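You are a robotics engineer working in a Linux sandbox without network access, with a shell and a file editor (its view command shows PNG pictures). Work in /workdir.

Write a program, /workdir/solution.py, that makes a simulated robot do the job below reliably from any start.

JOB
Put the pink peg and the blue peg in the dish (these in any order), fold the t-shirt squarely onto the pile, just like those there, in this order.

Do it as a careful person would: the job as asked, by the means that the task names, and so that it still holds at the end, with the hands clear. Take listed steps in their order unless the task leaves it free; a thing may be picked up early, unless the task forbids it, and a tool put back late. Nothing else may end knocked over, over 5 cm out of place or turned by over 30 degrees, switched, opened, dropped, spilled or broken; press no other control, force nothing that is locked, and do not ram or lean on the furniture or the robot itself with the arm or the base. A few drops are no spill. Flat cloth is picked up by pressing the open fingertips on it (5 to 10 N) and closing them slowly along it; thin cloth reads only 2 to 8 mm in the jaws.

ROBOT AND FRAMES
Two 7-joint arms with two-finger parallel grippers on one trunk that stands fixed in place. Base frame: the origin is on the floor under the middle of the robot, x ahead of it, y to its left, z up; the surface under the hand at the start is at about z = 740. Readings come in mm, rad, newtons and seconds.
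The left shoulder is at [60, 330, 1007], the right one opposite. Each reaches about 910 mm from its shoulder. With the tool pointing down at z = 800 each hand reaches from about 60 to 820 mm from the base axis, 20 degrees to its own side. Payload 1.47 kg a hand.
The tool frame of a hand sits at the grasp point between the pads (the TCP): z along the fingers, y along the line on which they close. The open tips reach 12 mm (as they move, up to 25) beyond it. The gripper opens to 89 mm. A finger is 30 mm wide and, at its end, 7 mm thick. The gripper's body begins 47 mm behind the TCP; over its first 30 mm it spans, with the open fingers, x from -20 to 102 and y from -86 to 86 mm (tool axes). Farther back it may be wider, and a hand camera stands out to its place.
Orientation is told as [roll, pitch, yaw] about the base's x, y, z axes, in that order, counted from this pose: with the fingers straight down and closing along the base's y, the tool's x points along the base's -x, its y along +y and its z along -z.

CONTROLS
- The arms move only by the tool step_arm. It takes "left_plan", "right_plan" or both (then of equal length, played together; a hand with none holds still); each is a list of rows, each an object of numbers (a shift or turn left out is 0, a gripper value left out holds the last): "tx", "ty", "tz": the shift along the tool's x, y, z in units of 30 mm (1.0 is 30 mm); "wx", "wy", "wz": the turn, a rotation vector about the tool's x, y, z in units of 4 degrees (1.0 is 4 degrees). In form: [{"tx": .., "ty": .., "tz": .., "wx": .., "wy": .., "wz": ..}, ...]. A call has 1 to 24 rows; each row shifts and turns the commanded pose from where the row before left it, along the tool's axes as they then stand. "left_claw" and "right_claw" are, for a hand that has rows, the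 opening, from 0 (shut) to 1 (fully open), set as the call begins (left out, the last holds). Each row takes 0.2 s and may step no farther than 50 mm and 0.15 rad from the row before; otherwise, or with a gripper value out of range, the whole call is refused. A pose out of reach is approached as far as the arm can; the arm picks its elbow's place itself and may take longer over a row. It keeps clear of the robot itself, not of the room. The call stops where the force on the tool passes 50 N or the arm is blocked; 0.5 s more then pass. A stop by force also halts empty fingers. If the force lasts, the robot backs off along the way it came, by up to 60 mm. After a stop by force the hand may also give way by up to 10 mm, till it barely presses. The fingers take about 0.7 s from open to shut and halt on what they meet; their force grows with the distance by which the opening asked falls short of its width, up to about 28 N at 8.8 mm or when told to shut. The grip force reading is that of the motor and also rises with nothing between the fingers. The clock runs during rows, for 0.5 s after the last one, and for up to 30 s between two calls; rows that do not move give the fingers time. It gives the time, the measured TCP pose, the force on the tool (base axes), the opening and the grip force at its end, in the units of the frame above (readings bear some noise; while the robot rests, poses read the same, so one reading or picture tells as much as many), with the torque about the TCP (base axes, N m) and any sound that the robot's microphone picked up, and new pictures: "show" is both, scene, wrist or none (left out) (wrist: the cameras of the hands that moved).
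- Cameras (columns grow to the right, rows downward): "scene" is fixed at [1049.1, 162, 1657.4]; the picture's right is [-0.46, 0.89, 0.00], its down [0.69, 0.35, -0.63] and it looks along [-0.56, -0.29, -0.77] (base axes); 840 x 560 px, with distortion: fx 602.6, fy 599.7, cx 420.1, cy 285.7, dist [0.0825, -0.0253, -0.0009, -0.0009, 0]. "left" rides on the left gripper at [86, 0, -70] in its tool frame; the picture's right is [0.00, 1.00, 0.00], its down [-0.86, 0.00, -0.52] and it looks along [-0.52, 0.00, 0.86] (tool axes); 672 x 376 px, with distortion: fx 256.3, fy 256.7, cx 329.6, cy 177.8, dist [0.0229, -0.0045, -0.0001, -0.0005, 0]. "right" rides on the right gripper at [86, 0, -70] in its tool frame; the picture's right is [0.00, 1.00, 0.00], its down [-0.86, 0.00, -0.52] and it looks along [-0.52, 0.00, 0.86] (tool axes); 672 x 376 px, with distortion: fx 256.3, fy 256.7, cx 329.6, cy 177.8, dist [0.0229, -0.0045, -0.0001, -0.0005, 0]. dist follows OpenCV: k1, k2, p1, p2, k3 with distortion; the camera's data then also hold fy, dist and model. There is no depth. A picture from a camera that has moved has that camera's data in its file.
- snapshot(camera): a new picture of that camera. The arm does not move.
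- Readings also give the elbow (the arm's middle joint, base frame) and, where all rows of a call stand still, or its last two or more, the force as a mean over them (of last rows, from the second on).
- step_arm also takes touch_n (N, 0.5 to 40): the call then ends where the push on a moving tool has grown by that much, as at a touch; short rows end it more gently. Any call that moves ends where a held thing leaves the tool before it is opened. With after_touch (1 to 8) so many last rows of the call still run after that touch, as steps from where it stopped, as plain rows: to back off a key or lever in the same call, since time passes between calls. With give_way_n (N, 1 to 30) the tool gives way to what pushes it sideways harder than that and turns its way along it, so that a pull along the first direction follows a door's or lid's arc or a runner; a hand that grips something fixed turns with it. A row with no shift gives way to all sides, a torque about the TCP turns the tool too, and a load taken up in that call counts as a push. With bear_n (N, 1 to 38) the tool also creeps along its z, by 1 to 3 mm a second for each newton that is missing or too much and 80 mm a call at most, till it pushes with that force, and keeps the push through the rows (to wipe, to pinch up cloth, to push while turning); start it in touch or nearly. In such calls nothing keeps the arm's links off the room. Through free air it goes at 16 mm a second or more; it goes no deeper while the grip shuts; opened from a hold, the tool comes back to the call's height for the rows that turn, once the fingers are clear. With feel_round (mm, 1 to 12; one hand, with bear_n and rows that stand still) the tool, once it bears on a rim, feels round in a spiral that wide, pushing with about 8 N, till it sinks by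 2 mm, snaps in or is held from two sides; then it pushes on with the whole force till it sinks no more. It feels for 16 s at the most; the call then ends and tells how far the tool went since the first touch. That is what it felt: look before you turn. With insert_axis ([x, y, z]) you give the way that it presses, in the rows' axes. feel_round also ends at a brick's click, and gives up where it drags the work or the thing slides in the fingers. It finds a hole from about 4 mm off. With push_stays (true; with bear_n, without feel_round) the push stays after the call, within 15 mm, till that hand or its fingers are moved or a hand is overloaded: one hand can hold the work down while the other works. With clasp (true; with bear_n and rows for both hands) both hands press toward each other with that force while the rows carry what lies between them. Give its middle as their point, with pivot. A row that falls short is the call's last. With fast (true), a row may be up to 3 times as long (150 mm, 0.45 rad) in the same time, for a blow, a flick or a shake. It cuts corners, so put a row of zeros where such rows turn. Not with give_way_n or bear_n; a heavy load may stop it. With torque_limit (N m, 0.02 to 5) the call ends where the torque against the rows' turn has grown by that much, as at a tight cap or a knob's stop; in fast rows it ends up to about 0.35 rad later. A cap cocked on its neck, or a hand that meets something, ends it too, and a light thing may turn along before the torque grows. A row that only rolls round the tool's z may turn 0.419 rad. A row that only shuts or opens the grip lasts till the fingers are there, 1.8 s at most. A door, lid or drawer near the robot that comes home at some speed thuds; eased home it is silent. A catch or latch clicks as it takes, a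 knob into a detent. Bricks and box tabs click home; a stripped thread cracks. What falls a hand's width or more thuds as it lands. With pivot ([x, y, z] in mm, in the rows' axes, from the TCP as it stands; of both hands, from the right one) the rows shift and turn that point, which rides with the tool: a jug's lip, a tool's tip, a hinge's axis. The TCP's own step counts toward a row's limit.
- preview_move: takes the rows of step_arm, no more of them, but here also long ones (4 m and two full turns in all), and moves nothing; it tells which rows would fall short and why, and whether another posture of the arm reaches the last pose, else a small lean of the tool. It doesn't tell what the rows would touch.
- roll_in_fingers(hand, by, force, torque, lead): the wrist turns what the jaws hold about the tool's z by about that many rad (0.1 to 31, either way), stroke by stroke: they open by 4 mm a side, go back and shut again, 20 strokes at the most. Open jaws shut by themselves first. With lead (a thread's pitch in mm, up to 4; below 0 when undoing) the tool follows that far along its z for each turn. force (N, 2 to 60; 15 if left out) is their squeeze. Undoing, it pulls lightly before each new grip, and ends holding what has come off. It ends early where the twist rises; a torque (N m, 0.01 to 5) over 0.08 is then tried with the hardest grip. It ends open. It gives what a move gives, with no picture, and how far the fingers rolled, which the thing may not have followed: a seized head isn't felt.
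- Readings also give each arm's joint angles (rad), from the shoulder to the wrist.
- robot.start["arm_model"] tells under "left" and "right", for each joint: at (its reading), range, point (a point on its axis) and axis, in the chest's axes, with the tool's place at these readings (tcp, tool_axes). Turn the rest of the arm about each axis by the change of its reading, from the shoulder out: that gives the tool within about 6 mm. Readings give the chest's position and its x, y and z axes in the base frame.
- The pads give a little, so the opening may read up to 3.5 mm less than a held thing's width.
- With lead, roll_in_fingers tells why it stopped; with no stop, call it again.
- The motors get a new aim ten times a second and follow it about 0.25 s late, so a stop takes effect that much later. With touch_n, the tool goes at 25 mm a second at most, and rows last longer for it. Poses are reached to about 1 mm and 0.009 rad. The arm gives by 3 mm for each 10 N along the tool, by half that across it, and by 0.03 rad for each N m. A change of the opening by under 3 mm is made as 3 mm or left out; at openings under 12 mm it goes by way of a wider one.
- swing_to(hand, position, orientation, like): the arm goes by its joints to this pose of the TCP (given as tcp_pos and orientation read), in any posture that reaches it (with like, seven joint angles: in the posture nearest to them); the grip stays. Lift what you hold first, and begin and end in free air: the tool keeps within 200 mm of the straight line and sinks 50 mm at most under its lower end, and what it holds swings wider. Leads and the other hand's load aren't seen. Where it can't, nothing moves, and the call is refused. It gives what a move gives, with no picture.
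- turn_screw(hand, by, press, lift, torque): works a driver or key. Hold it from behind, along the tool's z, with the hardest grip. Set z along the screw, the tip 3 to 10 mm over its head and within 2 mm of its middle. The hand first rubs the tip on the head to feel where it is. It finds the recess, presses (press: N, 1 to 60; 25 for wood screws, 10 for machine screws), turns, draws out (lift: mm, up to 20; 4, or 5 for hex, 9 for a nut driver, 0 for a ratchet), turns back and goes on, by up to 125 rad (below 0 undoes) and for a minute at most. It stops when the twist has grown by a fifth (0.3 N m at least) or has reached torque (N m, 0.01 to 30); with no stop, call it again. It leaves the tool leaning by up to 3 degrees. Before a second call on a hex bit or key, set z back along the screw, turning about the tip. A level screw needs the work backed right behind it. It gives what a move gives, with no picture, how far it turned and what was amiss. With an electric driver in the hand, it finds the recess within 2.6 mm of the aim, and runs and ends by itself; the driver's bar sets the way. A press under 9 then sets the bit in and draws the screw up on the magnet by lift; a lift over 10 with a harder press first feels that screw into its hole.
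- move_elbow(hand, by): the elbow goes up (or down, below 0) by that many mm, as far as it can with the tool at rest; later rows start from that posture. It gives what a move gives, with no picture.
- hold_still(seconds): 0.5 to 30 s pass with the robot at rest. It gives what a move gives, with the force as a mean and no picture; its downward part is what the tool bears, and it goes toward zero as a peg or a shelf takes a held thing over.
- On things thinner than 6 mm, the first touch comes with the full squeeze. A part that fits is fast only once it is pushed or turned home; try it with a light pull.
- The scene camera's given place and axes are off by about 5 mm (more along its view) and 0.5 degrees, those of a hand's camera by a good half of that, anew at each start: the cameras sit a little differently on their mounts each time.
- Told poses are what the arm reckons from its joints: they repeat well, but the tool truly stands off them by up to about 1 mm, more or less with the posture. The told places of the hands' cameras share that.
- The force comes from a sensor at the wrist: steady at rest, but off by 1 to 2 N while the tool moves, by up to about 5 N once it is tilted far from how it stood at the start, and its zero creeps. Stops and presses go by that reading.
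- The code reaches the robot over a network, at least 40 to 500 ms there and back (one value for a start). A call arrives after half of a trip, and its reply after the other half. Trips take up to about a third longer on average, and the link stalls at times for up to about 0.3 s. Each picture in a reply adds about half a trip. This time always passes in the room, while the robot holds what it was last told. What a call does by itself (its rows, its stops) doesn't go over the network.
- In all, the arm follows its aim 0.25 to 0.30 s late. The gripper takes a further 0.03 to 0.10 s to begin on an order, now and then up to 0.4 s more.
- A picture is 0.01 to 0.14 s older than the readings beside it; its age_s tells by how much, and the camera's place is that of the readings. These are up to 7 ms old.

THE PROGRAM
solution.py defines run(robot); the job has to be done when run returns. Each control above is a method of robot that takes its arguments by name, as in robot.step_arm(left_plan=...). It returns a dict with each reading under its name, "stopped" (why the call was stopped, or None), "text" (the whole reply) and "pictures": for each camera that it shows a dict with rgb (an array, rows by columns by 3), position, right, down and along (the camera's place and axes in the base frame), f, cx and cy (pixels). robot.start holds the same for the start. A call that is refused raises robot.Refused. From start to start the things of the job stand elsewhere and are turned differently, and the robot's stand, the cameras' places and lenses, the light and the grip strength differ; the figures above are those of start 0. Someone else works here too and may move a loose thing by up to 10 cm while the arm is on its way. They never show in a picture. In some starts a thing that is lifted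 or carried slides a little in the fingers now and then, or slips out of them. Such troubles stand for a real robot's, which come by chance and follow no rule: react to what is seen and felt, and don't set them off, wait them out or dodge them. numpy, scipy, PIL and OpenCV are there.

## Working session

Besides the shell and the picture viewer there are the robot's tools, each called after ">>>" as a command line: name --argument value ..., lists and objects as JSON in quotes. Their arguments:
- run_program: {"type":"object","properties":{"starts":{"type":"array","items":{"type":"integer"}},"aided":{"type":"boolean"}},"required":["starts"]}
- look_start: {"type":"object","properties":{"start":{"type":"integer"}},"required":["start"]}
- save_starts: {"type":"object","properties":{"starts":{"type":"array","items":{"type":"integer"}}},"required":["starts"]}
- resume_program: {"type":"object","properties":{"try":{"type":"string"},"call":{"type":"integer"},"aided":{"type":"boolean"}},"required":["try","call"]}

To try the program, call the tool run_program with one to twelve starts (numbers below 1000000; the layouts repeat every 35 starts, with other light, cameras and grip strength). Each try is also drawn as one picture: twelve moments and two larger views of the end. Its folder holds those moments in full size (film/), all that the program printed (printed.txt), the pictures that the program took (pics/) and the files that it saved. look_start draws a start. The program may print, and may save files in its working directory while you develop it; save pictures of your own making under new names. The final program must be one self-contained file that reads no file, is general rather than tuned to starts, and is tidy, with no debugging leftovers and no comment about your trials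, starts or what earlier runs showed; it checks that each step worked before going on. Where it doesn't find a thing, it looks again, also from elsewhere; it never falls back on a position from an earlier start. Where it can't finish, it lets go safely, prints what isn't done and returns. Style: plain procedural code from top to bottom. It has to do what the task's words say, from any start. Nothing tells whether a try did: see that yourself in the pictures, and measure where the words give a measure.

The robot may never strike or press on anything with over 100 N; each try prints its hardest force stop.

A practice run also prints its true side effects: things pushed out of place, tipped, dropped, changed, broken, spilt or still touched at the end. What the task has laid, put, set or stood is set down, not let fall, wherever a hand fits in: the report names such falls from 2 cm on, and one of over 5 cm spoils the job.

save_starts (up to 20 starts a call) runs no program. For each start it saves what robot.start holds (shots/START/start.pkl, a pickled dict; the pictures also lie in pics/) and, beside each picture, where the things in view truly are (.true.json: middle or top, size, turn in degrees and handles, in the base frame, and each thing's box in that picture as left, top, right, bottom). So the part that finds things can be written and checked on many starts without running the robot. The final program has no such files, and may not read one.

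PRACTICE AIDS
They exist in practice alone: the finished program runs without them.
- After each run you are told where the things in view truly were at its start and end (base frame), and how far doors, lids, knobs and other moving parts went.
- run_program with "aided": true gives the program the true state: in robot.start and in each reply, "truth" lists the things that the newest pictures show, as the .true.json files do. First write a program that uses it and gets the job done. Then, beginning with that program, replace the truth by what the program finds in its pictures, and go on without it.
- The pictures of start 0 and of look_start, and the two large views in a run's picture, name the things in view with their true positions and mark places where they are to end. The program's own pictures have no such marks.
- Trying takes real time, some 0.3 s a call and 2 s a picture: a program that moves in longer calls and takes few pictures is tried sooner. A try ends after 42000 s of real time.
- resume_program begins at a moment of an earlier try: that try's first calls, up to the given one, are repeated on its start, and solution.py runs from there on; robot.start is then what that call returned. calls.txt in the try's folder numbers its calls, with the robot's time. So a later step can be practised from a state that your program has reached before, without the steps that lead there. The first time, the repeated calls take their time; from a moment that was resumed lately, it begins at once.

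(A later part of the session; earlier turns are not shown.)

View /workdir/viz/a.jpg

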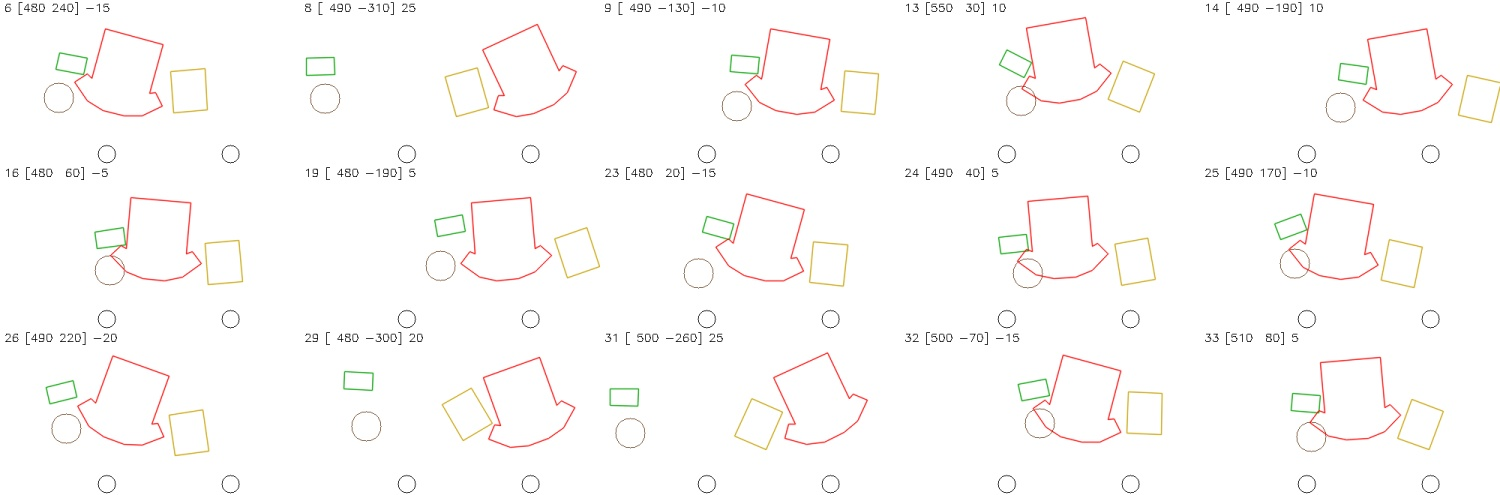

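>>> run_program --starts '[0,3,14,19,26,31]'

```text
start 0: the program ran to its end; ended at 153 s after 64 calls; force stops 0; side effects: none; picture: runs/009_start0/film.png
truly, at the start (base frame, mm): pink peg middle [292.0, 283.0, 754.0], turned -133.0 degrees; line dish top [521.0, 309.0, 744.0], turned -58.0 degrees; blue peg middle [343.0, 235.0, 754.0], turned -133.0 degrees; red t-shirt middle [714.0, -459.0, 772.0], its own corners (two of the hem, then the upper outer ends) [[643.0, -495.0, 741.0], [706.0, -459.0, 741.0], [799.0, -530.0, 741.0], [633.0, -411.0, 741.0]], the middle of its top edge [800.0, -446.0, 745.0], 21% lying open; dish middle [521.0, 309.0, 760.0], turned -58.0 degrees; wooden mat middle [318.0, 259.0, 743.0], turned -133.0 degrees; folded yellow t-shirt middle [353.0, -369.0, 771.0], turned -82.0 degrees; folded blue t-shirt middle [364.0, -359.0, 750.0], turned -85.0 degrees
truly, at the end (base frame, mm): pink peg middle [292.0, 283.0, 754.0], turned -133.0 degrees; line dish top [521.0, 309.0, 744.0], turned -58.0 degrees; blue peg middle [343.0, 235.0, 754.0], turned -133.0 degrees; red t-shirt middle [714.0, -459.0, 772.0], its own corners (two of the hem, then the upper outer ends) [[643.0, -495.0, 741.0], [706.0, -459.0, 741.0], [799.0, -530.0, 741.0], [633.0, -411.0, 741.0]], the middle of its top edge [800.0, -446.0, 745.0], 21% lying open; folded yellow t-shirt middle [353.0, -369.0, 771.0], turned -82.0 degrees; folded blue t-shirt middle [364.0, -359.0, 750.0], turned -85.0 degrees

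start 3: the program ran to its end; ended at 147 s after 62 calls; force stops 0; side effects: none; picture: runs/009_start3/film.png
truly, at the start (base frame, mm): pink peg middle [293.0, 204.0, 754.0], turned -101.0 degrees; line dish top [533.0, 175.0, 744.0], turned -61.0 degrees; blue peg middle [361.0, 191.0, 754.0], turned -101.0 degrees; red t-shirt middle [682.0, -564.0, 772.0], its own corners (two of the hem, then the upper outer ends) [[611.0, -598.0, 741.0], [675.0, -563.0, 741.0], [766.0, -637.0, 741.0], [603.0, -514.0, 741.0]], the middle of its top edge [769.0, -553.0, 745.0], 20% lying open; dish middle [533.0, 175.0, 760.0], turned -61.0 degrees; wooden mat middle [327.0, 198.0, 743.0], turned -101.0 degrees; folded yellow t-shirt middle [384.0, -492.0, 771.0], turned -95.0 degrees; folded blue t-shirt middle [394.0, -494.0, 750.0], turned -98.0 degrees
truly, at the end (base frame, mm): pink peg middle [293.0, 204.0, 754.0], turned -101.0 degrees; line dish top [533.0, 175.0, 744.0], turned -61.0 degrees; blue peg middle [361.0, 191.0, 754.0], turned -101.0 degrees; red t-shirt middle [682.0, -564.0, 772.0], its own corners (two of the hem, then the upper outer ends) [[611.0, -598.0, 741.0], [675.0, -563.0, 741.0], [766.0, -637.0, 741.0], [603.0, -514.0, 741.0]], the middle of its top edge [769.0, -553.0, 745.0], 20% lying open; folded yellow t-shirt middle [384.0, -492.0, 771.0], turned -95.0 degrees; folded blue t-shirt middle [394.0, -494.0, 750.0], turned -98.0 degrees

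start 14: the program ran to its end; ended at 163 s after 63 calls; force stops 0; side effects: none; picture: runs/009_start14/film.png
truly, at the start (base frame, mm): pink peg middle [273.0, 164.0, 754.0], turned -114.0 degrees; line dish top [487.0, 82.0, 744.0], turned -98.0 degrees; blue peg middle [337.0, 135.0, 754.0], turned -114.0 degrees; red t-shirt middle [719.0, -598.0, 772.0], its own corners (two of the hem, then the upper outer ends) [[642.0, -616.0, 741.0], [712.0, -596.0, 741.0], [784.0, -688.0, 741.0], [653.0, -531.0, 741.0]], the middle of its top edge [806.0, -607.0, 745.0], 21% lying open; dish middle [487.0, 82.0, 760.0], turned -98.0 degrees; wooden mat middle [305.0, 149.0, 743.0], turned -114.0 degrees; folded yellow t-shirt middle [352.0, -591.0, 771.0], turned -103.0 degrees; folded blue t-shirt middle [362.0, -593.0, 750.0], turned -105.0 degrees
truly, at the end (base frame, mm): pink peg middle [273.0, 164.0, 754.0], turned -114.0 degrees; line dish top [487.0, 82.0, 744.0], turned -98.0 degrees; blue peg middle [337.0, 135.0, 754.0], turned -114.0 degrees; red t-shirt middle [719.0, -598.0, 772.0], its own corners (two of the hem, then the upper outer ends) [[642.0, -616.0, 741.0], [712.0, -596.0, 741.0], [784.0, -688.0, 741.0], [653.0, -531.0, 741.0]], the middle of its top edge [806.0, -607.0, 745.0], 21% lying open; folded yellow t-shirt middle [352.0, -591.0, 771.0], turned -103.0 degrees; folded blue t-shirt middle [362.0, -593.0, 750.0], turned -105.0 degrees

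start 19: the program ran to its end; ended at 169 s after 64 calls; force stops 0; side effects: none; picture: runs/009_start19/film.png
truly, at the start (base frame, mm): pink peg middle [332.0, 116.0, 754.0], turned -17.0 degrees; line dish top [557.0, 101.0, 744.0], turned -79.0 degrees; blue peg middle [353.0, 183.0, 754.0], turned -17.0 degrees; red t-shirt middle [711.0, -599.0, 772.0], its own corners (two of the hem, then the upper outer ends) [[634.0, -584.0, 741.0], [706.0, -594.0, 741.0], [735.0, -707.0, 741.0], [677.0, -511.0, 741.0]], the middle of its top edge [787.0, -642.0, 745.0], 21% lying open; wooden mat middle [343.0, 149.0, 743.0], turned -17.0 degrees; dish middle [557.0, 101.0, 760.0], turned -79.0 degrees; folded yellow t-shirt middle [411.0, -578.0, 771.0], turned -71.0 degrees; folded blue t-shirt middle [420.0, -568.0, 750.0], turned -74.0 degrees
truly, at the end (base frame, mm): pink peg middle [332.0, 116.0, 754.0], turned -17.0 degrees; line dish top [557.0, 101.0, 744.0], turned -79.0 degrees; blue peg middle [353.0, 183.0, 754.0], turned -17.0 degrees; red t-shirt middle [711.0, -599.0, 772.0], its own corners (two of the hem, then the upper outer ends) [[634.0, -584.0, 741.0], [706.0, -594.0, 741.0], [735.0, -707.0, 741.0], [677.0, -511.0, 741.0]], the middle of its top edge [787.0, -642.0, 745.0], 21% lying open; folded yellow t-shirt middle [411.0, -578.0, 771.0], turned -71.0 degrees; folded blue t-shirt middle [420.0, -568.0, 750.0], turned -74.0 degrees

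start 26: the program ran to its end; ended at 172 s after 72 calls; force stops 0; side effects: none; picture: runs/009_start26/film.png
truly, at the start (base frame, mm): pink peg middle [376.0, 519.0, 754.0], turned 36.0 degrees; line dish top [547.0, 572.0, 744.0], turned -76.0 degrees; blue peg middle [335.0, 576.0, 754.0], turned 36.0 degrees; red t-shirt middle [640.0, -160.0, 772.0], its own corners (two of the hem, then the upper outer ends) [[564.0, -182.0, 741.0], [633.0, -158.0, 741.0], [710.0, -245.0, 741.0], [570.0, -97.0, 741.0]], the middle of its top edge [727.0, -164.0, 745.0], 21% lying open; folded yellow t-shirt middle [331.0, -109.0, 771.0], turned -82.0 degrees; folded blue t-shirt middle [342.0, -99.0, 750.0], turned -85.0 degrees; wooden mat middle [355.0, 547.0, 743.0], turned 36.0 degrees; dish middle [547.0, 572.0, 760.0], turned -76.0 degrees
truly, at the end (base frame, mm): pink peg middle [376.0, 519.0, 754.0], turned 36.0 degrees; line dish top [547.0, 572.0, 744.0], turned -76.0 degrees; blue peg middle [335.0, 576.0, 754.0], turned 36.0 degrees; red t-shirt middle [640.0, -160.0, 772.0], its own corners (two of the hem, then the upper outer ends) [[564.0, -182.0, 741.0], [633.0, -158.0, 741.0], [710.0, -245.0, 741.0], [570.0, -97.0, 741.0]], the middle of its top edge [727.0, -164.0, 745.0], 21% lying open; folded yellow t-shirt middle [331.0, -109.0, 771.0], turned -82.0 degrees; folded blue t-shirt middle [342.0, -99.0, 750.0], turned -85.0 degrees; wooden mat middle [355.0, 547.0, 743.0], turned 36.0 degrees; dish middle [547.0, 572.0, 760.0], turned -76.0 degrees

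start 31: the program ran to its end; ended at 187 s after 69 calls; force stops 0; side effects: none; picture: runs/009_start31/film.png
truly, at the start (base frame, mm): pink peg middle [295.0, 736.0, 754.0], turned -85.0 degrees; line dish top [521.0, 771.0, 744.0], turned -91.0 degrees; blue peg middle [365.0, 743.0, 754.0], turned -85.0 degrees; red t-shirt middle [666.0, 8.0, 772.0], its own corners (two of the hem, then the upper outer ends) [[590.0, 30.0, 741.0], [661.0, 13.0, 741.0], [679.0, -102.0, 741.0], [641.0, 99.0, 741.0]], the middle of its top edge [737.0, -42.0, 745.0], 21% lying open; folded yellow t-shirt middle [378.0, 53.0, 771.0], turned -114.0 degrees; folded blue t-shirt middle [387.0, 58.0, 750.0], turned -117.0 degrees; wooden mat middle [330.0, 740.0, 743.0], turned -85.0 degrees
truly, at the end (base frame, mm): pink peg middle [295.0, 736.0, 754.0], turned -85.0 degrees; line dish top [521.0, 771.0, 744.0], turned -91.0 degrees; blue peg middle [365.0, 743.0, 754.0], turned -85.0 degrees; red t-shirt middle [666.0, 8.0, 772.0], its own corners (two of the hem, then the upper outer ends) [[590.0, 30.0, 741.0], [661.0, 13.0, 741.0], [679.0, -102.0, 741.0], [641.0, 99.0, 741.0]], the middle of its top edge [737.0, -42.0, 745.0], 21% lying open; folded yellow t-shirt middle [378.0, 53.0, 771.0], turned -114.0 degrees; folded blue t-shirt middle [387.0, 58.0, 750.0], turned -117.0 degrees; wooden mat middle [330.0, 740.0, 743.0], turned -85.0 degrees; dish middle [521.0, 771.0, 760.0], turned -91.0 degrees
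```

```bash
cd /workdir; ls; ls src dev runs | head -120
```

```text
__pycache__
build.sh
dev
pics
runs
shots
solution.py
src
start0
viz
dev:
__pycache__
col.py
crop.py
fake.py
frames.py
geo.py
lib0.py
lib1.py
mont.py
sheet.py
t1.py

runs:
003_start0
004_start0
004_start105
004_start140
004_start175
004_start210
004_start245
004_start280
004_start315
004_start35
004_start350
004_start385
004_start70
005_start0
005_start105
005_start140
005_start175
005_start210
005_start245
005_start280
005_start315
005_start35
005_start350
005_start70
006_start0
006_start105
006_start140
006_start175
006_start210
006_start245
006_start280
006_start315
006_start35
006_start350
006_start385
006_start70
007_start0
007_start1
007_start14
007_start17
007_start19
007_start24
007_start26
007_start29
007_start3
007_start31
007_start32
007_start8
008_start0
008_start12
008_start13
008_start15
008_start18
008_start20
008_start21
008_start30
008_start32
008_start4
008_start5
008_start7
009_start0
009_start14
009_start19
009_start26
009_start3
009_start31

src:
a_motion.py
b_see.py
c_pegs.py
d_cloth.py
z_dry.py
z_exp8.py
z_pegtest.py
```

```bash
cd /workdir; cat src/a_motion.py
```

```text
"""Puts both pegs in the dish, then spreads the t-shirt, folds it and lays it on the pile.

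Lengths are in mm and angles in degrees, in the base frame. A pose is the vector
[x, y, z, heading, lean_x, lean_y]: the TCP, the direction in which the hand's camera
stands out, and how far the fingers lean away from straight down.
"""
import os, time, pickle  #dev
import cv2
import numpy as np
from scipy import ndimage, optimize
from scipy.spatial.transform import Rotation

TABLE = 740.0
SHOULDER = {"left": np.array([60.0, 330.0, 1007.0]), "right": np.array([60.0, -330.0, 1007.0])}
OUTWARD = {"left": 1, "right": -1}
OTHER = {"left": "right", "right": "left"}
TOOL_DOWN = np.diag([-1.0, 1.0, -1.0])
UPPER_ARM, FOREARM = 297.7, 351.2
WRIST_REACH = 628.0
FULL_OPENING = 89.0
CLEAR = TABLE + 140

now = {}


def note(*a):  #dev
    with open("log.txt", "a") as f: print(*[np.round(x, 1).tolist() if isinstance(x, (np.ndarray, float)) else x for x in a], file=f)  #dev
def start_no(): return int(os.getcwd().split("start")[-1].split("_")[0])  #dev
def true(name): return now["truth"].get(name, {})  #dev
# ---------------------------------------------------------------- geometry

def wrap(angle):
    return (angle + 180) % 360 - 180


def bearing(v):
    return float(np.degrees(np.arctan2(v[1], v[0])))


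def unit(angle):
    return np.array([np.cos(np.radians(angle)), np.sin(np.radians(angle))])


def length(v):
    return float(np.linalg.norm(v))


def tilt(lean):
    return Rotation.from_rotvec([lean[1], -lean[0], 0], degrees=True).as_matrix()


def tool_axes(heading, lean):
    return tilt(lean) @ Rotation.from_euler("z", heading - 180, degrees=True).as_matrix() @ TOOL_DOWN


def raised(pose, by):
    return pose + [0, 0, by, 0, 0, 0]


# ---------------------------------------------------------------- moving

def call(name, **arguments):
    t0 = time.time()  #dev
    reply = getattr(now["robot"], name)(**arguments)
    if "left_tcp_pos" in reply:
        now["reading"] = reply
    now["n"] += 1  #dev
    for t in reply.get("truth") or []: now["truth"][t["name"]] = t  #dev
    r = now["reading"]  #dev
    note("#%d %s t=%.1f real=%.0f" % (now["n"], name[:4], r["t"], time.time() - t0), *[f"{h[0]} {np.round(pose_of(h)).astype(int).tolist()} F{r[h + '_wrist_force']} w{r[h + '_gripper_width']}" for h in SHOULDER if h + "_plan" in arguments], (reply.get("stopped") or "")[:100], "PIC" if reply.get("pictures") else "")  #dev
    return reply


def force_on(hand):
    return np.array(now["reading"][hand + "_wrist_force"], float)


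def opening_of(hand):
    return now["reading"][hand + "_gripper_width"]


def pose_of(hand):
    """The measured pose, its heading unwound as the last joint stands."""
    reading = now["reading"]
    place = np.array(reading[hand + "_tcp_pos"], float)
    axes = Rotation.from_euler("xyz", reading[hand + "_orientation"]).as_matrix() @ TOOL_DOWN
    slant = np.degrees(np.arccos(np.clip(-axes[2, 2], -1, 1)))
    lean = slant * unit(bearing(axes[:, 2]))
    heading = bearing((tilt(lean).T @ axes)[:, 0])
    wound = bearing(place - SHOULDER[hand]) + OUTWARD[hand] * np.degrees(reading[hand + "_joint angles"][6])
    return np.array([*place, wound + wrap(heading - wound), *lean])


def make_pose(hand, place, heading, lean):
    """A pose whose heading is reached without winding the last joint past its stop."""
    arm = bearing(np.asarray(place) - SHOULDER[hand])
    return np.array([*place, arm + wrap(heading - arm), *lean], float)


def wrist_of(hand, pose):
    """The wrist's distance out from the shoulder and its height over it."""
    fingers = tilt(pose[4:]) @ [0, 0, -1]
    flange = pose[:3] - 247 * fingers - SHOULDER[hand]
    aside = flange - (flange @ fingers) * fingers
    wrist = flange - 76 * aside / length(aside)
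    return length(wrist[:2]), wrist[2]


def overreach(hand, pose):
    """How far the wrist would be beyond the arm's reach (below 0: within it)."""
    return np.hypot(*wrist_of(hand, pose)) - WRIST_REACH


def cramp(hand, pose):
    """How much too close the wrist would come to the shoulder's axis (below 0: far enough)."""
    out, up = wrist_of(hand, pose)
    return 165 + 0.3 * max(0.0, up) - out


def plain_posture(hand, pose):
    """Joint angles for the pose with the elbow straight above the arm's line."""
    out, up = wrist_of(hand, pose)
    span = min(np.hypot(out, up), UPPER_ARM + FOREARM - 1)
    arm = bearing(pose[:3] - SHOULDER[hand])
    shoulder = np.arctan2(out, up) - 0.177 - np.arccos((UPPER_ARM ** 2 + span ** 2 - FOREARM ** 2) / (2 * UPPER_ARM * span))
    elbow = 3.542 - np.arccos((UPPER_ARM ** 2 + FOREARM ** 2 - span ** 2) / (2 * UPPER_ARM * FOREARM))
    wrist = np.pi - shoulder - elbow - np.radians(pose[4:] @ unit(arm))
    side = OUTWARD[hand]
    return [float(q) for q in (-side * np.radians(arm), shoulder, 0, elbow, 0, wrist, side * np.radians(pose[3] - arm))]


def tip_reach(opening):
    return float(np.interp(opening, [0, 18, 31, 45, 67, 89], [24.2, 25.1, 24.9, 23.6, 19.5, 12]))


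def tips_at(hand, xy, z, heading, opening=0.0, level=False):
    """The most upright pose with the fingertips at xy, z; level keeps both tips equally high."""
    away = bearing(np.asarray(xy) - SHOULDER[hand][:2])
    if level:
        away = heading if abs(wrap(heading - away)) < 90 else heading + 180

    def leaning(slant):
        lean = slant * unit(away)
        place = np.array([*xy, z]) - tool_axes(heading, lean)[:, 2] * tip_reach(opening)
        return make_pose(hand, place + [0, 0, 10 * np.sin(np.radians(abs(slant)))], heading, lean)

    if cramp(hand, leaning(0)) > 0:
        fault, slants = cramp, np.arange(0, -36, -2.5)
    else:
        fault, slants = overreach, np.arange(0, 56 if z < TABLE + 150 else 76, 2.5)
    return min(map(leaning, slants), key=lambda pose: max(0.0, fault(hand, pose)))


def jaw_heading(hand, xy, closing, near=None):
    """Of the two headings that close the jaws along `closing`, the one nearer to `near` or to the arm's line."""
    if near is None:
        near = bearing(np.asarray(xy) - SHOULDER[hand][:2])
    return min(closing + 90, closing - 90, key=lambda heading: abs(wrap(heading - near)))


def move(paths, step=45.0, opening=None, **options):
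    """Takes the hands through their poses together, in rows of at most `step`."""
    paths = {hand: np.atleast_2d(path) for hand, path in paths.items()}
    stations = {hand: [pose_of(hand)] for hand in paths}
    for hand in paths:
        if force_on(hand)[2] > 2.5:
            stations[hand][0][2] -= 0.3 * force_on(hand)[2]
    turn_step = 22 if options.get("fast") else 7.8
    for goals in zip(*paths.values()):
        legs = [goal - stations[hand][-1] for hand, goal in zip(paths, goals)]
        count = max(max(length(leg[:3]) / step, (abs(leg[3]) + length(leg[4:])) / turn_step) for leg in legs)
        count = max(1, int(np.ceil(count)))
        for hand, leg in zip(paths, legs):
            begin = stations[hand][-1]
            stations[hand] += [begin + leg * k / count for k in range(1, count + 1)]
    rows = {hand: [] for hand in paths}
    for hand, poses in stations.items():
        for a, b in zip(poses, poses[1:]):
            axes = tool_axes(a[3], a[4:])
            turn = Rotation.from_matrix(axes.T @ tool_axes(b[3], b[4:])).as_rotvec(degrees=True)
            values = [*(axes.T @ (b[:3] - a[:3]) / 30), *(turn / 4)]
            rows[hand].append(dict(zip(("tx", "ty", "tz", "wx", "wy", "wz"), map(float, values))))
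    if opening is not None:
        options.update({hand + "_claw": min(1.0, opening / FULL_OPENING) for hand in paths})
    for first in range(0, len(rows[hand]), 24):
        reply = call("step_arm", **{hand + "_plan": rows[hand][first:first + 24] for hand in paths}, **options)
        if reply["stopped"]:
            return False
    for h in paths:  #dev
        if length(pose_of(h)[:3] - paths[h][-1][:3]) > 8: note("   SHORT", h, paths[h][-1], pose_of(h), now["reading"][h + "_joint angles"])  #dev
    return all(length(pose_of(hand)[:3] - paths[hand][-1][:3]) < 15 for hand in paths)


def set_jaws(hands, opening):
    call("step_arm", **{hand + "_plan": [{"tx": 0.0}] for hand in hands},
         **{hand + "_claw": opening / FULL_OPENING for hand in hands})


def lift(hands, by, **options):
    return move({hand: raised(pose_of(hand), by) for hand in hands}, **options)


def feel_down(hand, lowest, push=3.0):
    """Lowers the hand till it touches, at most to the pose `lowest`. True if it touched."""
    move({hand: lowest}, step=5, touch_n=push)
    return bool(now["reading"]["stopped"])


def swing(hand, goal):
    """Takes an empty hand clear of the table and on to the pose, the arm ending in its plain posture."""
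    if length(pose_of(hand) - goal) < 8:
        return True
    if pose_of(hand)[2] < CLEAR - 10:
        lift([hand], CLEAR - pose_of(hand)[2])
    orientation = Rotation.from_matrix(tool_axes(goal[3], goal[4:]) @ TOOL_DOWN).as_euler("xyz")
    try:
        call("swing_to", hand=hand, position=goal[:3].tolist(), orientation=orientation.tolist(),
             like=plain_posture(hand, goal))
    except now["robot"].Refused as refusal:
        note("REFUSED", hand, goal, str(refusal)[:200])  #dev
        return move({hand: goal})
    note("   ", hand, np.round(pose_of(hand)), now["reading"][hand + "_joint angles"], np.array(plain_posture(hand, goal)))  #dev
    return length(pose_of(hand)[:3] - goal[:3]) < 15


def approach(hand, pose):
    """Brings an empty hand to stand above the pose."""
    return swing(hand, raised(pose, max(0.0, CLEAR - pose[2])))


def park(hand):
    side = OUTWARD[hand]
    swing(hand, make_pose(hand, [400, 680 * side, 1020], 45 * side, [0, 0]))
```

```bash
cd /workdir; cat src/b_see.py; cat src/c_pegs.py
```

```text
# ---------------------------------------------------------------- seeing

CELL = 2.0
CORNER = np.array([150.0, -1000.0])
MAP_SIZE = (450, 1100)


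def to_cells(points):
    return (np.asarray(points, float) - CORNER) / CELL


def to_table(cells):
    return np.asarray(cells, float) * CELL + CORNER


def view_pose(hand, xy, height):
    """A pose from which the hand's camera looks straight down on xy, or as nearly so as the arm reaches."""
    place = np.array([max(xy[0] - 65, 290), xy[1]])
    for slant in np.arange(31, 56, 1.0):
        pose = make_pose(hand, [*place, TABLE + height], 0, [slant, 0])
        if overreach(hand, pose) <= 0:
            break
        place = place - 12 * unit(bearing(place - SHOULDER[hand][:2]))
    return pose


def picture(camera):
    """A new picture, with each pixel's colour relative to the table's: log red/green, log blue/green, log green."""
    shot = dict(call("snapshot", camera=camera)["pictures"][camera])
    return with_tints(shot)


def with_tints(shot):
    logs = np.log(cv2.GaussianBlur(shot["rgb"].astype(np.float32), (0, 0), 0.7) + 6)
    tints = np.dstack([logs[..., 0] - logs[..., 1], logs[..., 2] - logs[..., 1], logs[..., 1]])
    seen = flatten(shot, tints, TABLE)[::4, 20:380:4].reshape(-1, 3)
    seen = seen[np.isfinite(seen[:, 0])]
    wood = np.array([0.15, -0.28, 5.1])
    for spread in (0.22, 0.12, 0.08):
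        close = (np.abs(seen - wood) < [spread, spread, 3 * spread]).all(axis=1)
        if close.sum() > 30:
            wood = np.median(seen[close], axis=0)
    shot["tints"] = (tints - wood).astype(np.float32)
    return shot


def flatten(shot, image, z):
    """The image as a map of the level plane at z (columns along x, rows along y); nan where unseen."""
    x, y = np.meshgrid(*[CORNER[k] + CELL * np.arange(MAP_SIZE[k], dtype=np.float32) for k in (0, 1)])
    offset = np.dstack([x, y, np.full_like(x, z)]) - np.float32(shot["position"])
    u, v, depth = (offset @ np.float32(shot[axis]) for axis in ("right", "down", "along"))
    u, v = u / np.maximum(depth, 1), v / np.maximum(depth, 1)
    square = np.minimum(u * u + v * v, 3)
    k1, k2, p1, p2, k3 = shot.get("dist", [0] * 5)
    radial = 1 + square * (k1 + square * (k2 + square * k3))
    column = shot["cx"] + shot["f"] * (u * radial + 2 * p1 * u * v + p2 * (square + 2 * u * u))
    row = shot["cy"] + shot.get("fy", shot["f"]) * (v * radial + p1 * (square + 2 * v * v) + 2 * p2 * u * v)
    column[square >= 3] = -10
    return cv2.remap(image, column.astype(np.float32), row.astype(np.float32), cv2.INTER_LINEAR,
                     borderValue=(np.nan,) * 3)


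def colour_mask(shot, colour, z):
    tints = flatten(shot, shot["tints"], z)
    red, blue, light = tints[..., 0], tints[..., 1], tints[..., 2]
    mask = {"red": (red > 0.24) & (blue > -0.12) & (blue < 0.12 + 0.45 * red),
            "pink": (red > 0.18) & (blue > 0.17 + 0.35 * red),
            "blue": (red < -0.25) & (blue > 0.42) & (blue > 0.15 - 0.6 * red),
            "green": (red < -0.24) & (blue < 0.15 - 0.6 * red) & (light > -1.3),
            "yellow": (blue < -0.27) & (red < 0.14) & (red > -0.2) & (light > -0.8)}[colour]
    return mask.astype(np.uint8), np.isnan(red)


def patches(shot, colour, z, least):
    """The patches of that colour from `least` mm² on, the largest first."""
    mask, unseen = colour_mask(shot, colour, z)
    mask = cv2.medianBlur(mask, 3)
    mask = cv2.morphologyEx(mask, cv2.MORPH_CLOSE, np.ones((5, 5)))
    unseen = cv2.dilate(unseen.astype(np.uint8), np.ones((5, 5)))
    found = []
    for contour in cv2.findContours(mask, cv2.RETR_EXTERNAL, cv2.CHAIN_APPROX_NONE)[0]:
        area = cv2.contourArea(contour) * CELL ** 2
        if area >= least:
            outline = to_table(contour[:, 0])
            middle, sides, angle = cv2.minAreaRect(outline.astype(np.float32))
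            found.append({"outline": outline, "area": area, "middle": np.array(middle),
                          "long": max(sides) + CELL, "short": min(sides) + CELL,
                          "axis": (angle if sides[0] > sides[1] else angle + 90) % 180,
                          "cut": bool(unseen[contour[:, 0, 1], contour[:, 0, 0]].any())})
    return sorted(found, key=lambda patch: -patch["area"])


def distance_inside(patch, xy):
    return cv2.pointPolygonTest(patch["outline"].astype(np.float32), tuple(map(float, xy)), True)


def see_peg(shot, colour):
    piles = patches(shot, "yellow", TABLE + 20, 8000)
    for patch in patches(shot, colour, TABLE + 16, 500):
        if (70 < patch["long"] < 135 and patch["short"] < 36 and not patch["cut"]
                and all(distance_inside(pile, patch["middle"]) < -40 for pile in piles)):
            return patch
    return None


def see_dish(shot):
    for patch in patches(shot, "green", TABLE + 40, 3500):
        if 125 < patch["long"] < 200 and 70 < patch["short"] < 135 and not patch["cut"]:
            return patch
    return None


def see_pile(shot):
    for patch in patches(shot, "yellow", TABLE + 38, 25000):
        if patch["long"] < 290 and patch["area"] > 0.75 * patch["long"] * patch["short"] and not patch["cut"]:
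            return patch
    return None


def look(xy, height=480):
    """A picture of the table about xy, with the other arm out of the way."""
    hand = nearer_hand(xy)
    park(OTHER[hand])
    swing(hand, view_pose(hand, xy, height))
    if opening_of(hand) < FULL_OPENING - 5:
        set_jaws([hand], FULL_OPENING)
    return picture(hand)


def nearer_hand(xy):
    return "left" if xy[1] > 0 else "right"


def search(see, hint):
    """Looks for a thing about `hint` and then over the whole table. Gives what `see` finds, or None."""
    places = [(480, y) for y in (400, -400, 0, 700, -650)] + [(720, y) for y in (-400, 400, 0)]
    for xy in [hint] + sorted(places, key=lambda place: length(np.subtract(place, hint))):
        found = see(look(xy))
        if found is not None:
            return found
    return see(picture("scene"))


# ---------------------------------------------------------------- the pegs

PEG_OPENING = 35.0


def hover_over(hand, thing, see, height, opening):
    """Follows a thing till the hand stands over it, headed along it, and the camera confirms its place."""
    for _ in range(4):
        heading = jaw_heading(hand, thing["middle"], thing["axis"] + 90)
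        pose = tips_at(hand, thing["middle"], TABLE + height, heading, opening, level=True)
        if holds_peg(hand) or length(pose_of(hand) - pose) < 60:
            move({hand: pose})
        else:
            swing(hand, pose)
        seen = see(picture(hand))
        if seen is None:
            return None
        steady = length(seen["middle"] - thing["middle"]) < 15 and abs(wrap(2 * (seen["axis"] - thing["axis"]))) < 24
        thing = seen
        if steady:
            return thing
    return None


def holds_peg(hand):
    return 9 < opening_of(hand) < 24


def pick_peg(hand, peg, colour):
    park(OTHER[hand])
    set_jaws([hand], PEG_OPENING)
    peg = hover_over(hand, peg, lambda shot: see_peg(shot, colour), 120, PEG_OPENING)
    if peg is None:
        return False
    note("PEG", colour, peg["middle"], peg["axis"], peg["long"], peg["short"], true(colour + " peg").get("centre"), true(colour + " peg").get("yaw"))  #dev
    heading = jaw_heading(hand, peg["middle"], peg["axis"] + 90, near=pose_of(hand)[3])
    grasp = tips_at(hand, peg["middle"], TABLE, heading, PEG_OPENING, level=True)
    move({hand: [raised(grasp, 60), raised(grasp, 30)]})
    feel_down(hand, raised(grasp, -4))
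    height = pose_of(hand)[2] - grasp[2]
    if height < 17:
        lift([hand], 2.5 if height < 10 else 0.5)
        set_jaws([hand], 0)
    lift([hand], 110)
    return holds_peg(hand)


def place_peg(hand, dish, aside):
    """Sets the held peg down in the dish, `aside` from its middle line. False if the dish isn't there."""
    dish = hover_over(hand, dish, see_dish, 170, 16)
    if dish is None:
        return False
    note("DISH", dish["middle"], dish["axis"], dish["long"], dish["short"], true("dish").get("centre"), true("dish").get("yaw"))  #dev
    if holds_peg(hand):
        across = unit(dish["axis"] + 90)
        spot = dish["middle"] + aside * across * np.sign(across @ unit(now["dish_side"]))
        heading = jaw_heading(hand, spot, dish["axis"] + 90, near=pose_of(hand)[3])
        set_down(hand, tips_at(hand, spot, TABLE, heading, 16, level=True))
    return True


def set_down(hand, floor):
    move({hand: [raised(floor, 80), raised(floor, 50)]})
    feel_down(hand, raised(floor, -4))
    set_jaws([hand], 25)
    lift([hand], 110)


def peg_in_dish(peg, dish):
    ends = [peg["middle"] + k * 40 * unit(peg["axis"]) - dish["middle"] for k in (-1, 1)]
    return all(abs(end @ unit(dish["axis"])) < 72 and abs(end @ unit(dish["axis"] + 90)) < 42 for end in ends)


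def put_peg_in_dish(colour, aside):
    """True once the peg is seen lying in the dish."""
    for attempt in range(6):
        dish = search(see_dish, now["dish"])
        if dish is None:
            return False
        now["dish"] = dish["middle"]
        now.setdefault("dish_side", dish["axis"] + 90)
        see = lambda shot: see_peg(shot, colour)
        peg = see(picture(nearer_hand(dish["middle"]))) or search(see, dish["middle"] - [150, 0])
        if peg is None:
            return False
        now["mat"].setdefault(colour, peg["middle"])
        if peg_in_dish(peg, dish):
            return True
        hand = nearer_hand((peg["middle"] + dish["middle"]) / 2)
        if attempt < 5 and pick_peg(hand, peg, colour) and not place_peg(hand, dish, aside):
            move({hand: view_pose(hand, dish["middle"], 420)})
            dish = see_dish(picture(hand))
            if dish is None or not place_peg(hand, dish, aside):
                back = tips_at(hand, peg["middle"], TABLE, jaw_heading(hand, peg["middle"], peg["axis"] + 90), 16, level=True)
                move({hand: raised(back, 130)})
                set_down(hand, back)
    return False
```

```bash
cd /workdir; cat src/d_cloth.py; cat src/z_dry.py
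```

```text
# ---------------------------------------------------------------- handling cloth

BOTH = ("left", "right")


def tips_of(hand):
    pose = pose_of(hand)
    return pose[:3] + tool_axes(pose[3], pose[4:])[:, 2] * tip_reach(opening_of(hand))


def holds_cloth(hands):
    return all(opening_of(hand) > 0.8 for hand in hands)


def pinch(grips, opening=44.0, floor=TABLE, thick=15.0):
    """Pinches the cloth; grips gives each hand's place and heading. True if every hand holds some."""
    lowest = {hand: tips_at(hand, xy, floor, heading, opening, level=True) for hand, (xy, heading) in grips.items()}
    for hand in BOTH:
        if hand not in grips:
            park(hand)
    for hand in sorted(grips, key=lambda hand: -pose_of(hand)[2]):
        approach(hand, lowest[hand])
    move({hand: [raised(pose, 60), raised(pose, thick)] for hand, pose in lowest.items()}, step=35, opening=opening)
    for hand, pose in lowest.items():
        feel_down(hand, raised(pose, -6))
    lift(grips, -2)
    set_jaws(grips, 0)
    return holds_cloth(grips)


def carry(routes, headings=None, **options):
    """Takes the fingertips through the points (x, y, z) of each hand's route."""
    headings = headings or {hand: pose_of(hand)[3] for hand in routes}
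    return move({hand: [tips_at(hand, point[:2], point[2], headings[hand]) for point in route]
                 for hand, route in routes.items()}, **options)


def let_go(hands, onward=(0, 0), opening=34.0):
    """Opens, strokes the pinched edge flat along `onward` and rises."""
    set_jaws(hands, opening)
    stroke = np.array([*onward, 3, 0, 0, 0])
    move({hand: [pose_of(hand) + stroke, raised(pose_of(hand) + 1.3 * stroke, 40), raised(pose_of(hand) + 1.3 * stroke, 105)]
          for hand in hands}, step=35)


def turn_over(goals, rest=8.0):
    """Carries each pinched edge over in a gable to its goal and lays it there."""
    routes = {}
    for hand, goal in goals.items():
        begin = tips_of(hand)[:2]
        peak = 0.4 * length(goal - begin)
        routes[hand] = [[*(begin + share * (goal - begin)), TABLE + rest + height * peak]
                        for share, height in ((0.1, 0.4), (0.4, 0.95), (0.6, 0.95), (0.9, 0.35), (1, 0))]
    carry(routes, step=35)
    return holds_cloth(goals)


# ---------------------------------------------------------------- measuring the shirt

def place_in(frame, along, across):
    """A frame is an origin and an angle; `along` runs from the collar toward the hem, `across` to the left."""
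    return frame[0] + along * unit(frame[1]) + across * unit(frame[1] + 90)


def seen_from(frame, points):
    return (np.asarray(points) - frame[0]) @ np.array([unit(frame[1]), unit(frame[1] + 90)]).T


def side_routes(frame, stations):
    """Routes for both hands from stations (along, half their distance, height)."""
    return {hand: [[*place_in(frame, along, side * half), z] for along, half, z in stations]
            for hand, side in OUTWARD.items()}


def side_headings(frame):
    return {hand: frame[1] + 90 * side for hand, side in OUTWARD.items()}


def spans(points, axis, stations):
    """The outline's least and greatest coordinate on `axis` at each station of the other axis."""
    bands = [points[np.abs(points[:, 1 - axis] - station) < 3, axis] for station in stations]
    return np.array([(band.min(), band.max()) if len(band) else (0, 0) for band in bands])


def centred(frame, outline, first, last):
    """The frame moved onto the outline's middle line between two stations along it."""
    for _ in range(2):
        stations = np.linspace(first, last, 15)
        slope, offset = np.polyfit(stations, spans(seen_from(frame, outline), 1, stations).mean(axis=1), 1)
        frame = place_in(frame, 0, offset), frame[1] + np.degrees(np.arctan(slope))
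    return frame


def outermost(outline, direction):
    return outline[np.argmax(outline @ unit(direction))]


def far_corners(outline):
    """The two points of the outline that lie farthest apart, the left one first."""
    hull = cv2.convexHull(outline.astype(np.float32))[:, 0]
    gaps = np.linalg.norm(hull[:, None] - hull, axis=2)
    ends = hull[list(np.unravel_index(gaps.argmax(), gaps.shape))].astype(float)
    return ends[np.argsort(-ends @ unit(110))]


def corner_grip(outline, corner, inset=17.0):
    """The place just inside a corner of the outline, and the direction in which the corner points."""
    near = outline[np.linalg.norm(outline - corner, axis=1) < 35]
    pointing = bearing(corner - near.mean(axis=0))
    return corner - inset * unit(pointing), pointing


def see_shirt(shot, z=TABLE + 5):
    for patch in patches(shot, "red", z, 15000):
        if not patch["cut"]:
            return patch
    return None


def find_shirt(hint, tag=""):
    shirt = search(see_shirt, hint)
    dump(tag, hint)  #dev
    return shirt


def gap_to(box, points):
    """The distance of points from a box-shaped thing (below 0 inside it)."""
    beyond = np.abs(seen_from((box["middle"], box["axis"]), points)) - [box["long"] / 2, box["short"] / 2]
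    return np.linalg.norm(np.maximum(beyond, 0), axis=-1) + np.minimum(beyond.max(axis=-1), 0)


def choose_work_frame(pile, dish):
    """Where the flat shirt has most room between the other things while both hands reach its corners."""
    room = np.array([(along, side * across, need) for side in (1, -1) for along, across, need in
                     [(a, b, 25) for a in range(-200, 201, 50) for b in (30, 95, 160)]
                     + [(150, 160, 55), (200, 160, 65), (-105, 215, 55)]])
    origins = np.array([(x, y) for x in range(450, 600, 10) for y in range(-400, 600, 10)], float)
    mat = np.mean(list(now["mat"].values()) or [dish["middle"]], axis=0)
    choices = []
    for angle in range(-35, 36, 5):
        def spots(points):
            return origins[:, None] + np.asarray(points)[:, :2] @ [unit(angle), unit(angle + 90)]

        cost = 0.1 * angle ** 2 + 0.001 * origins[:, 1] ** 2 + 0.01 * (origins[:, 0] - 450) ** 2
        for gap in (gap_to(pile, spots(room)) - 15, gap_to(dish, spots(room))):
            cost += (np.maximum(room[:, 2] - gap, 0) ** 2).sum(axis=1)
        cost += 0.02 * (np.maximum(80 - np.linalg.norm(spots(room) - mat, axis=2), 0) ** 2).sum(axis=1)
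        near_end = spots([(-215, 60), (-215, -60), (-185, 150), (-185, -150), (-110, 240), (-110, -240)])
        cost += (np.maximum(NEAR_LIMIT - near_end[..., 0], 0) ** 2).sum(axis=1)
        for hand, side in OUTWARD.items():
            reach = np.linalg.norm(spots([(200, 160 * side), (205, 55 * side), (-105, -30 * side), (-240, 140 * side)])
                                   - SHOULDER[hand][:2], axis=2)
            cost += 0.3 * (np.maximum(reach - 760, 0) ** 2 + np.maximum(200 - reach, 0) ** 2).sum(axis=1)
        choices.append((cost.min(), origins[cost.argmin()], angle))
    note("FRAME", *min(choices, key=lambda choice: choice[0]))  #dev
    return min(choices, key=lambda choice: choice[0])[1:]


NEAR_LIMIT = 265.0
def dump(*a): pass
def run(robot):
    now.update(robot=robot, reading=robot.start, dish=np.array([480.0, 400.0]), mat={})
    now.update(n=0, truth={t["name"]: t for t in robot.start.get("truth") or []})  #dev
    dish=search(see_dish,now['dish']); shot=picture('left')
    for c in ('pink','blue'):
        p=see_peg(shot,c)
        if p: now['mat'][c]=p['middle']
    pile=search(see_pile,(480,-400)); pile=see_pile(look(pile['middle'],380)) or pile
    F=choose_work_frame(pile,dish); hd=side_headings(F); Z=TABLE+125
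    def visit(tag,grips):
        note('==',tag)
        for h in BOTH:
            if h not in grips: park(h)
        for h in sorted(grips,key=lambda h:-pose_of(h)[2]): approach(h,tips_at(h,grips[h][0],Z,grips[h][1],40,level=True))
    def joints(): note('   J',now['reading']['left_joint angles'],now['reading']['right_joint angles'])
    look(F[0]); visit('sleeves',{'left':((580,-30),110),'right':((680,-350),-50)}); set_jaws(BOTH,0)
    carry(side_routes(F,[(150,185,TABLE+410),(150,225,TABLE+410),(290,225,TABLE+370),(240,225,TABLE+290),(0,225,Z),(-100,225,Z-60)]),hd); joints()
    look(F[0]); visit('hem',{h:(place_in(F,150,s*140),hd[h]) for h,s in OUTWARD.items()})
    carry(side_routes(F,[(40,140,TABLE+160),(-200,140,TABLE+450),(-235,140,TABLE+440),(-225,140,TABLE+390),(110,140,Z),(190,140,Z)]),hd); joints()
    look(F[0])
    for h,s in OUTWARD.items():
        visit('flip',{h:(place_in(F,190,s*150),F[1])}); carry({h:[[*place_in(F,190,s*12),Z]]})
        visit('flip',{h:(place_in(F,-105,s*215),F[1])}); carry({h:[[*place_in(F,-105,s*-30),Z-60]]})
    look(F[0]); visit('hemfold',{h:(place_in(F,200,s*58),hd[h]) for h,s in OUTWARD.items()})
    carry(side_routes(F,[(0,58,TABLE+170),(-185,58,Z-70)]),hd); joints()
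    look(pile['middle'],380); visit('carry',{h:(place_in(F,0,s*62),hd[h]) for h,s in OUTWARD.items()})
    a=wrap(2*pile['axis'])/2; P=(pile['middle']-114.5*unit(a),a)
    prof=[(250,62,1045),(245,62,977),(190,62,942),(65,62,835),(14,62,805)]
    for dy in range(0,250,10):
        Q=(P[0]+dy*unit(a+90),a)
        if max(overreach('left',tips_at('left',p[:2],p[2],a+90)) for p in side_routes(Q,prof)['left'])<=0: break
    note('DY',dy,pile['middle'],a)
    carry(side_routes(F,[(-80,62,1060)]),hd); carry(side_routes(Q,prof),side_headings(Q),step=35); joints()
    look(pile['middle'],380); visit('side',{'right':(place_in(P,115,-85),a)})
    visit('near',{'right':(place_in(P,10,0),a-90)})
```

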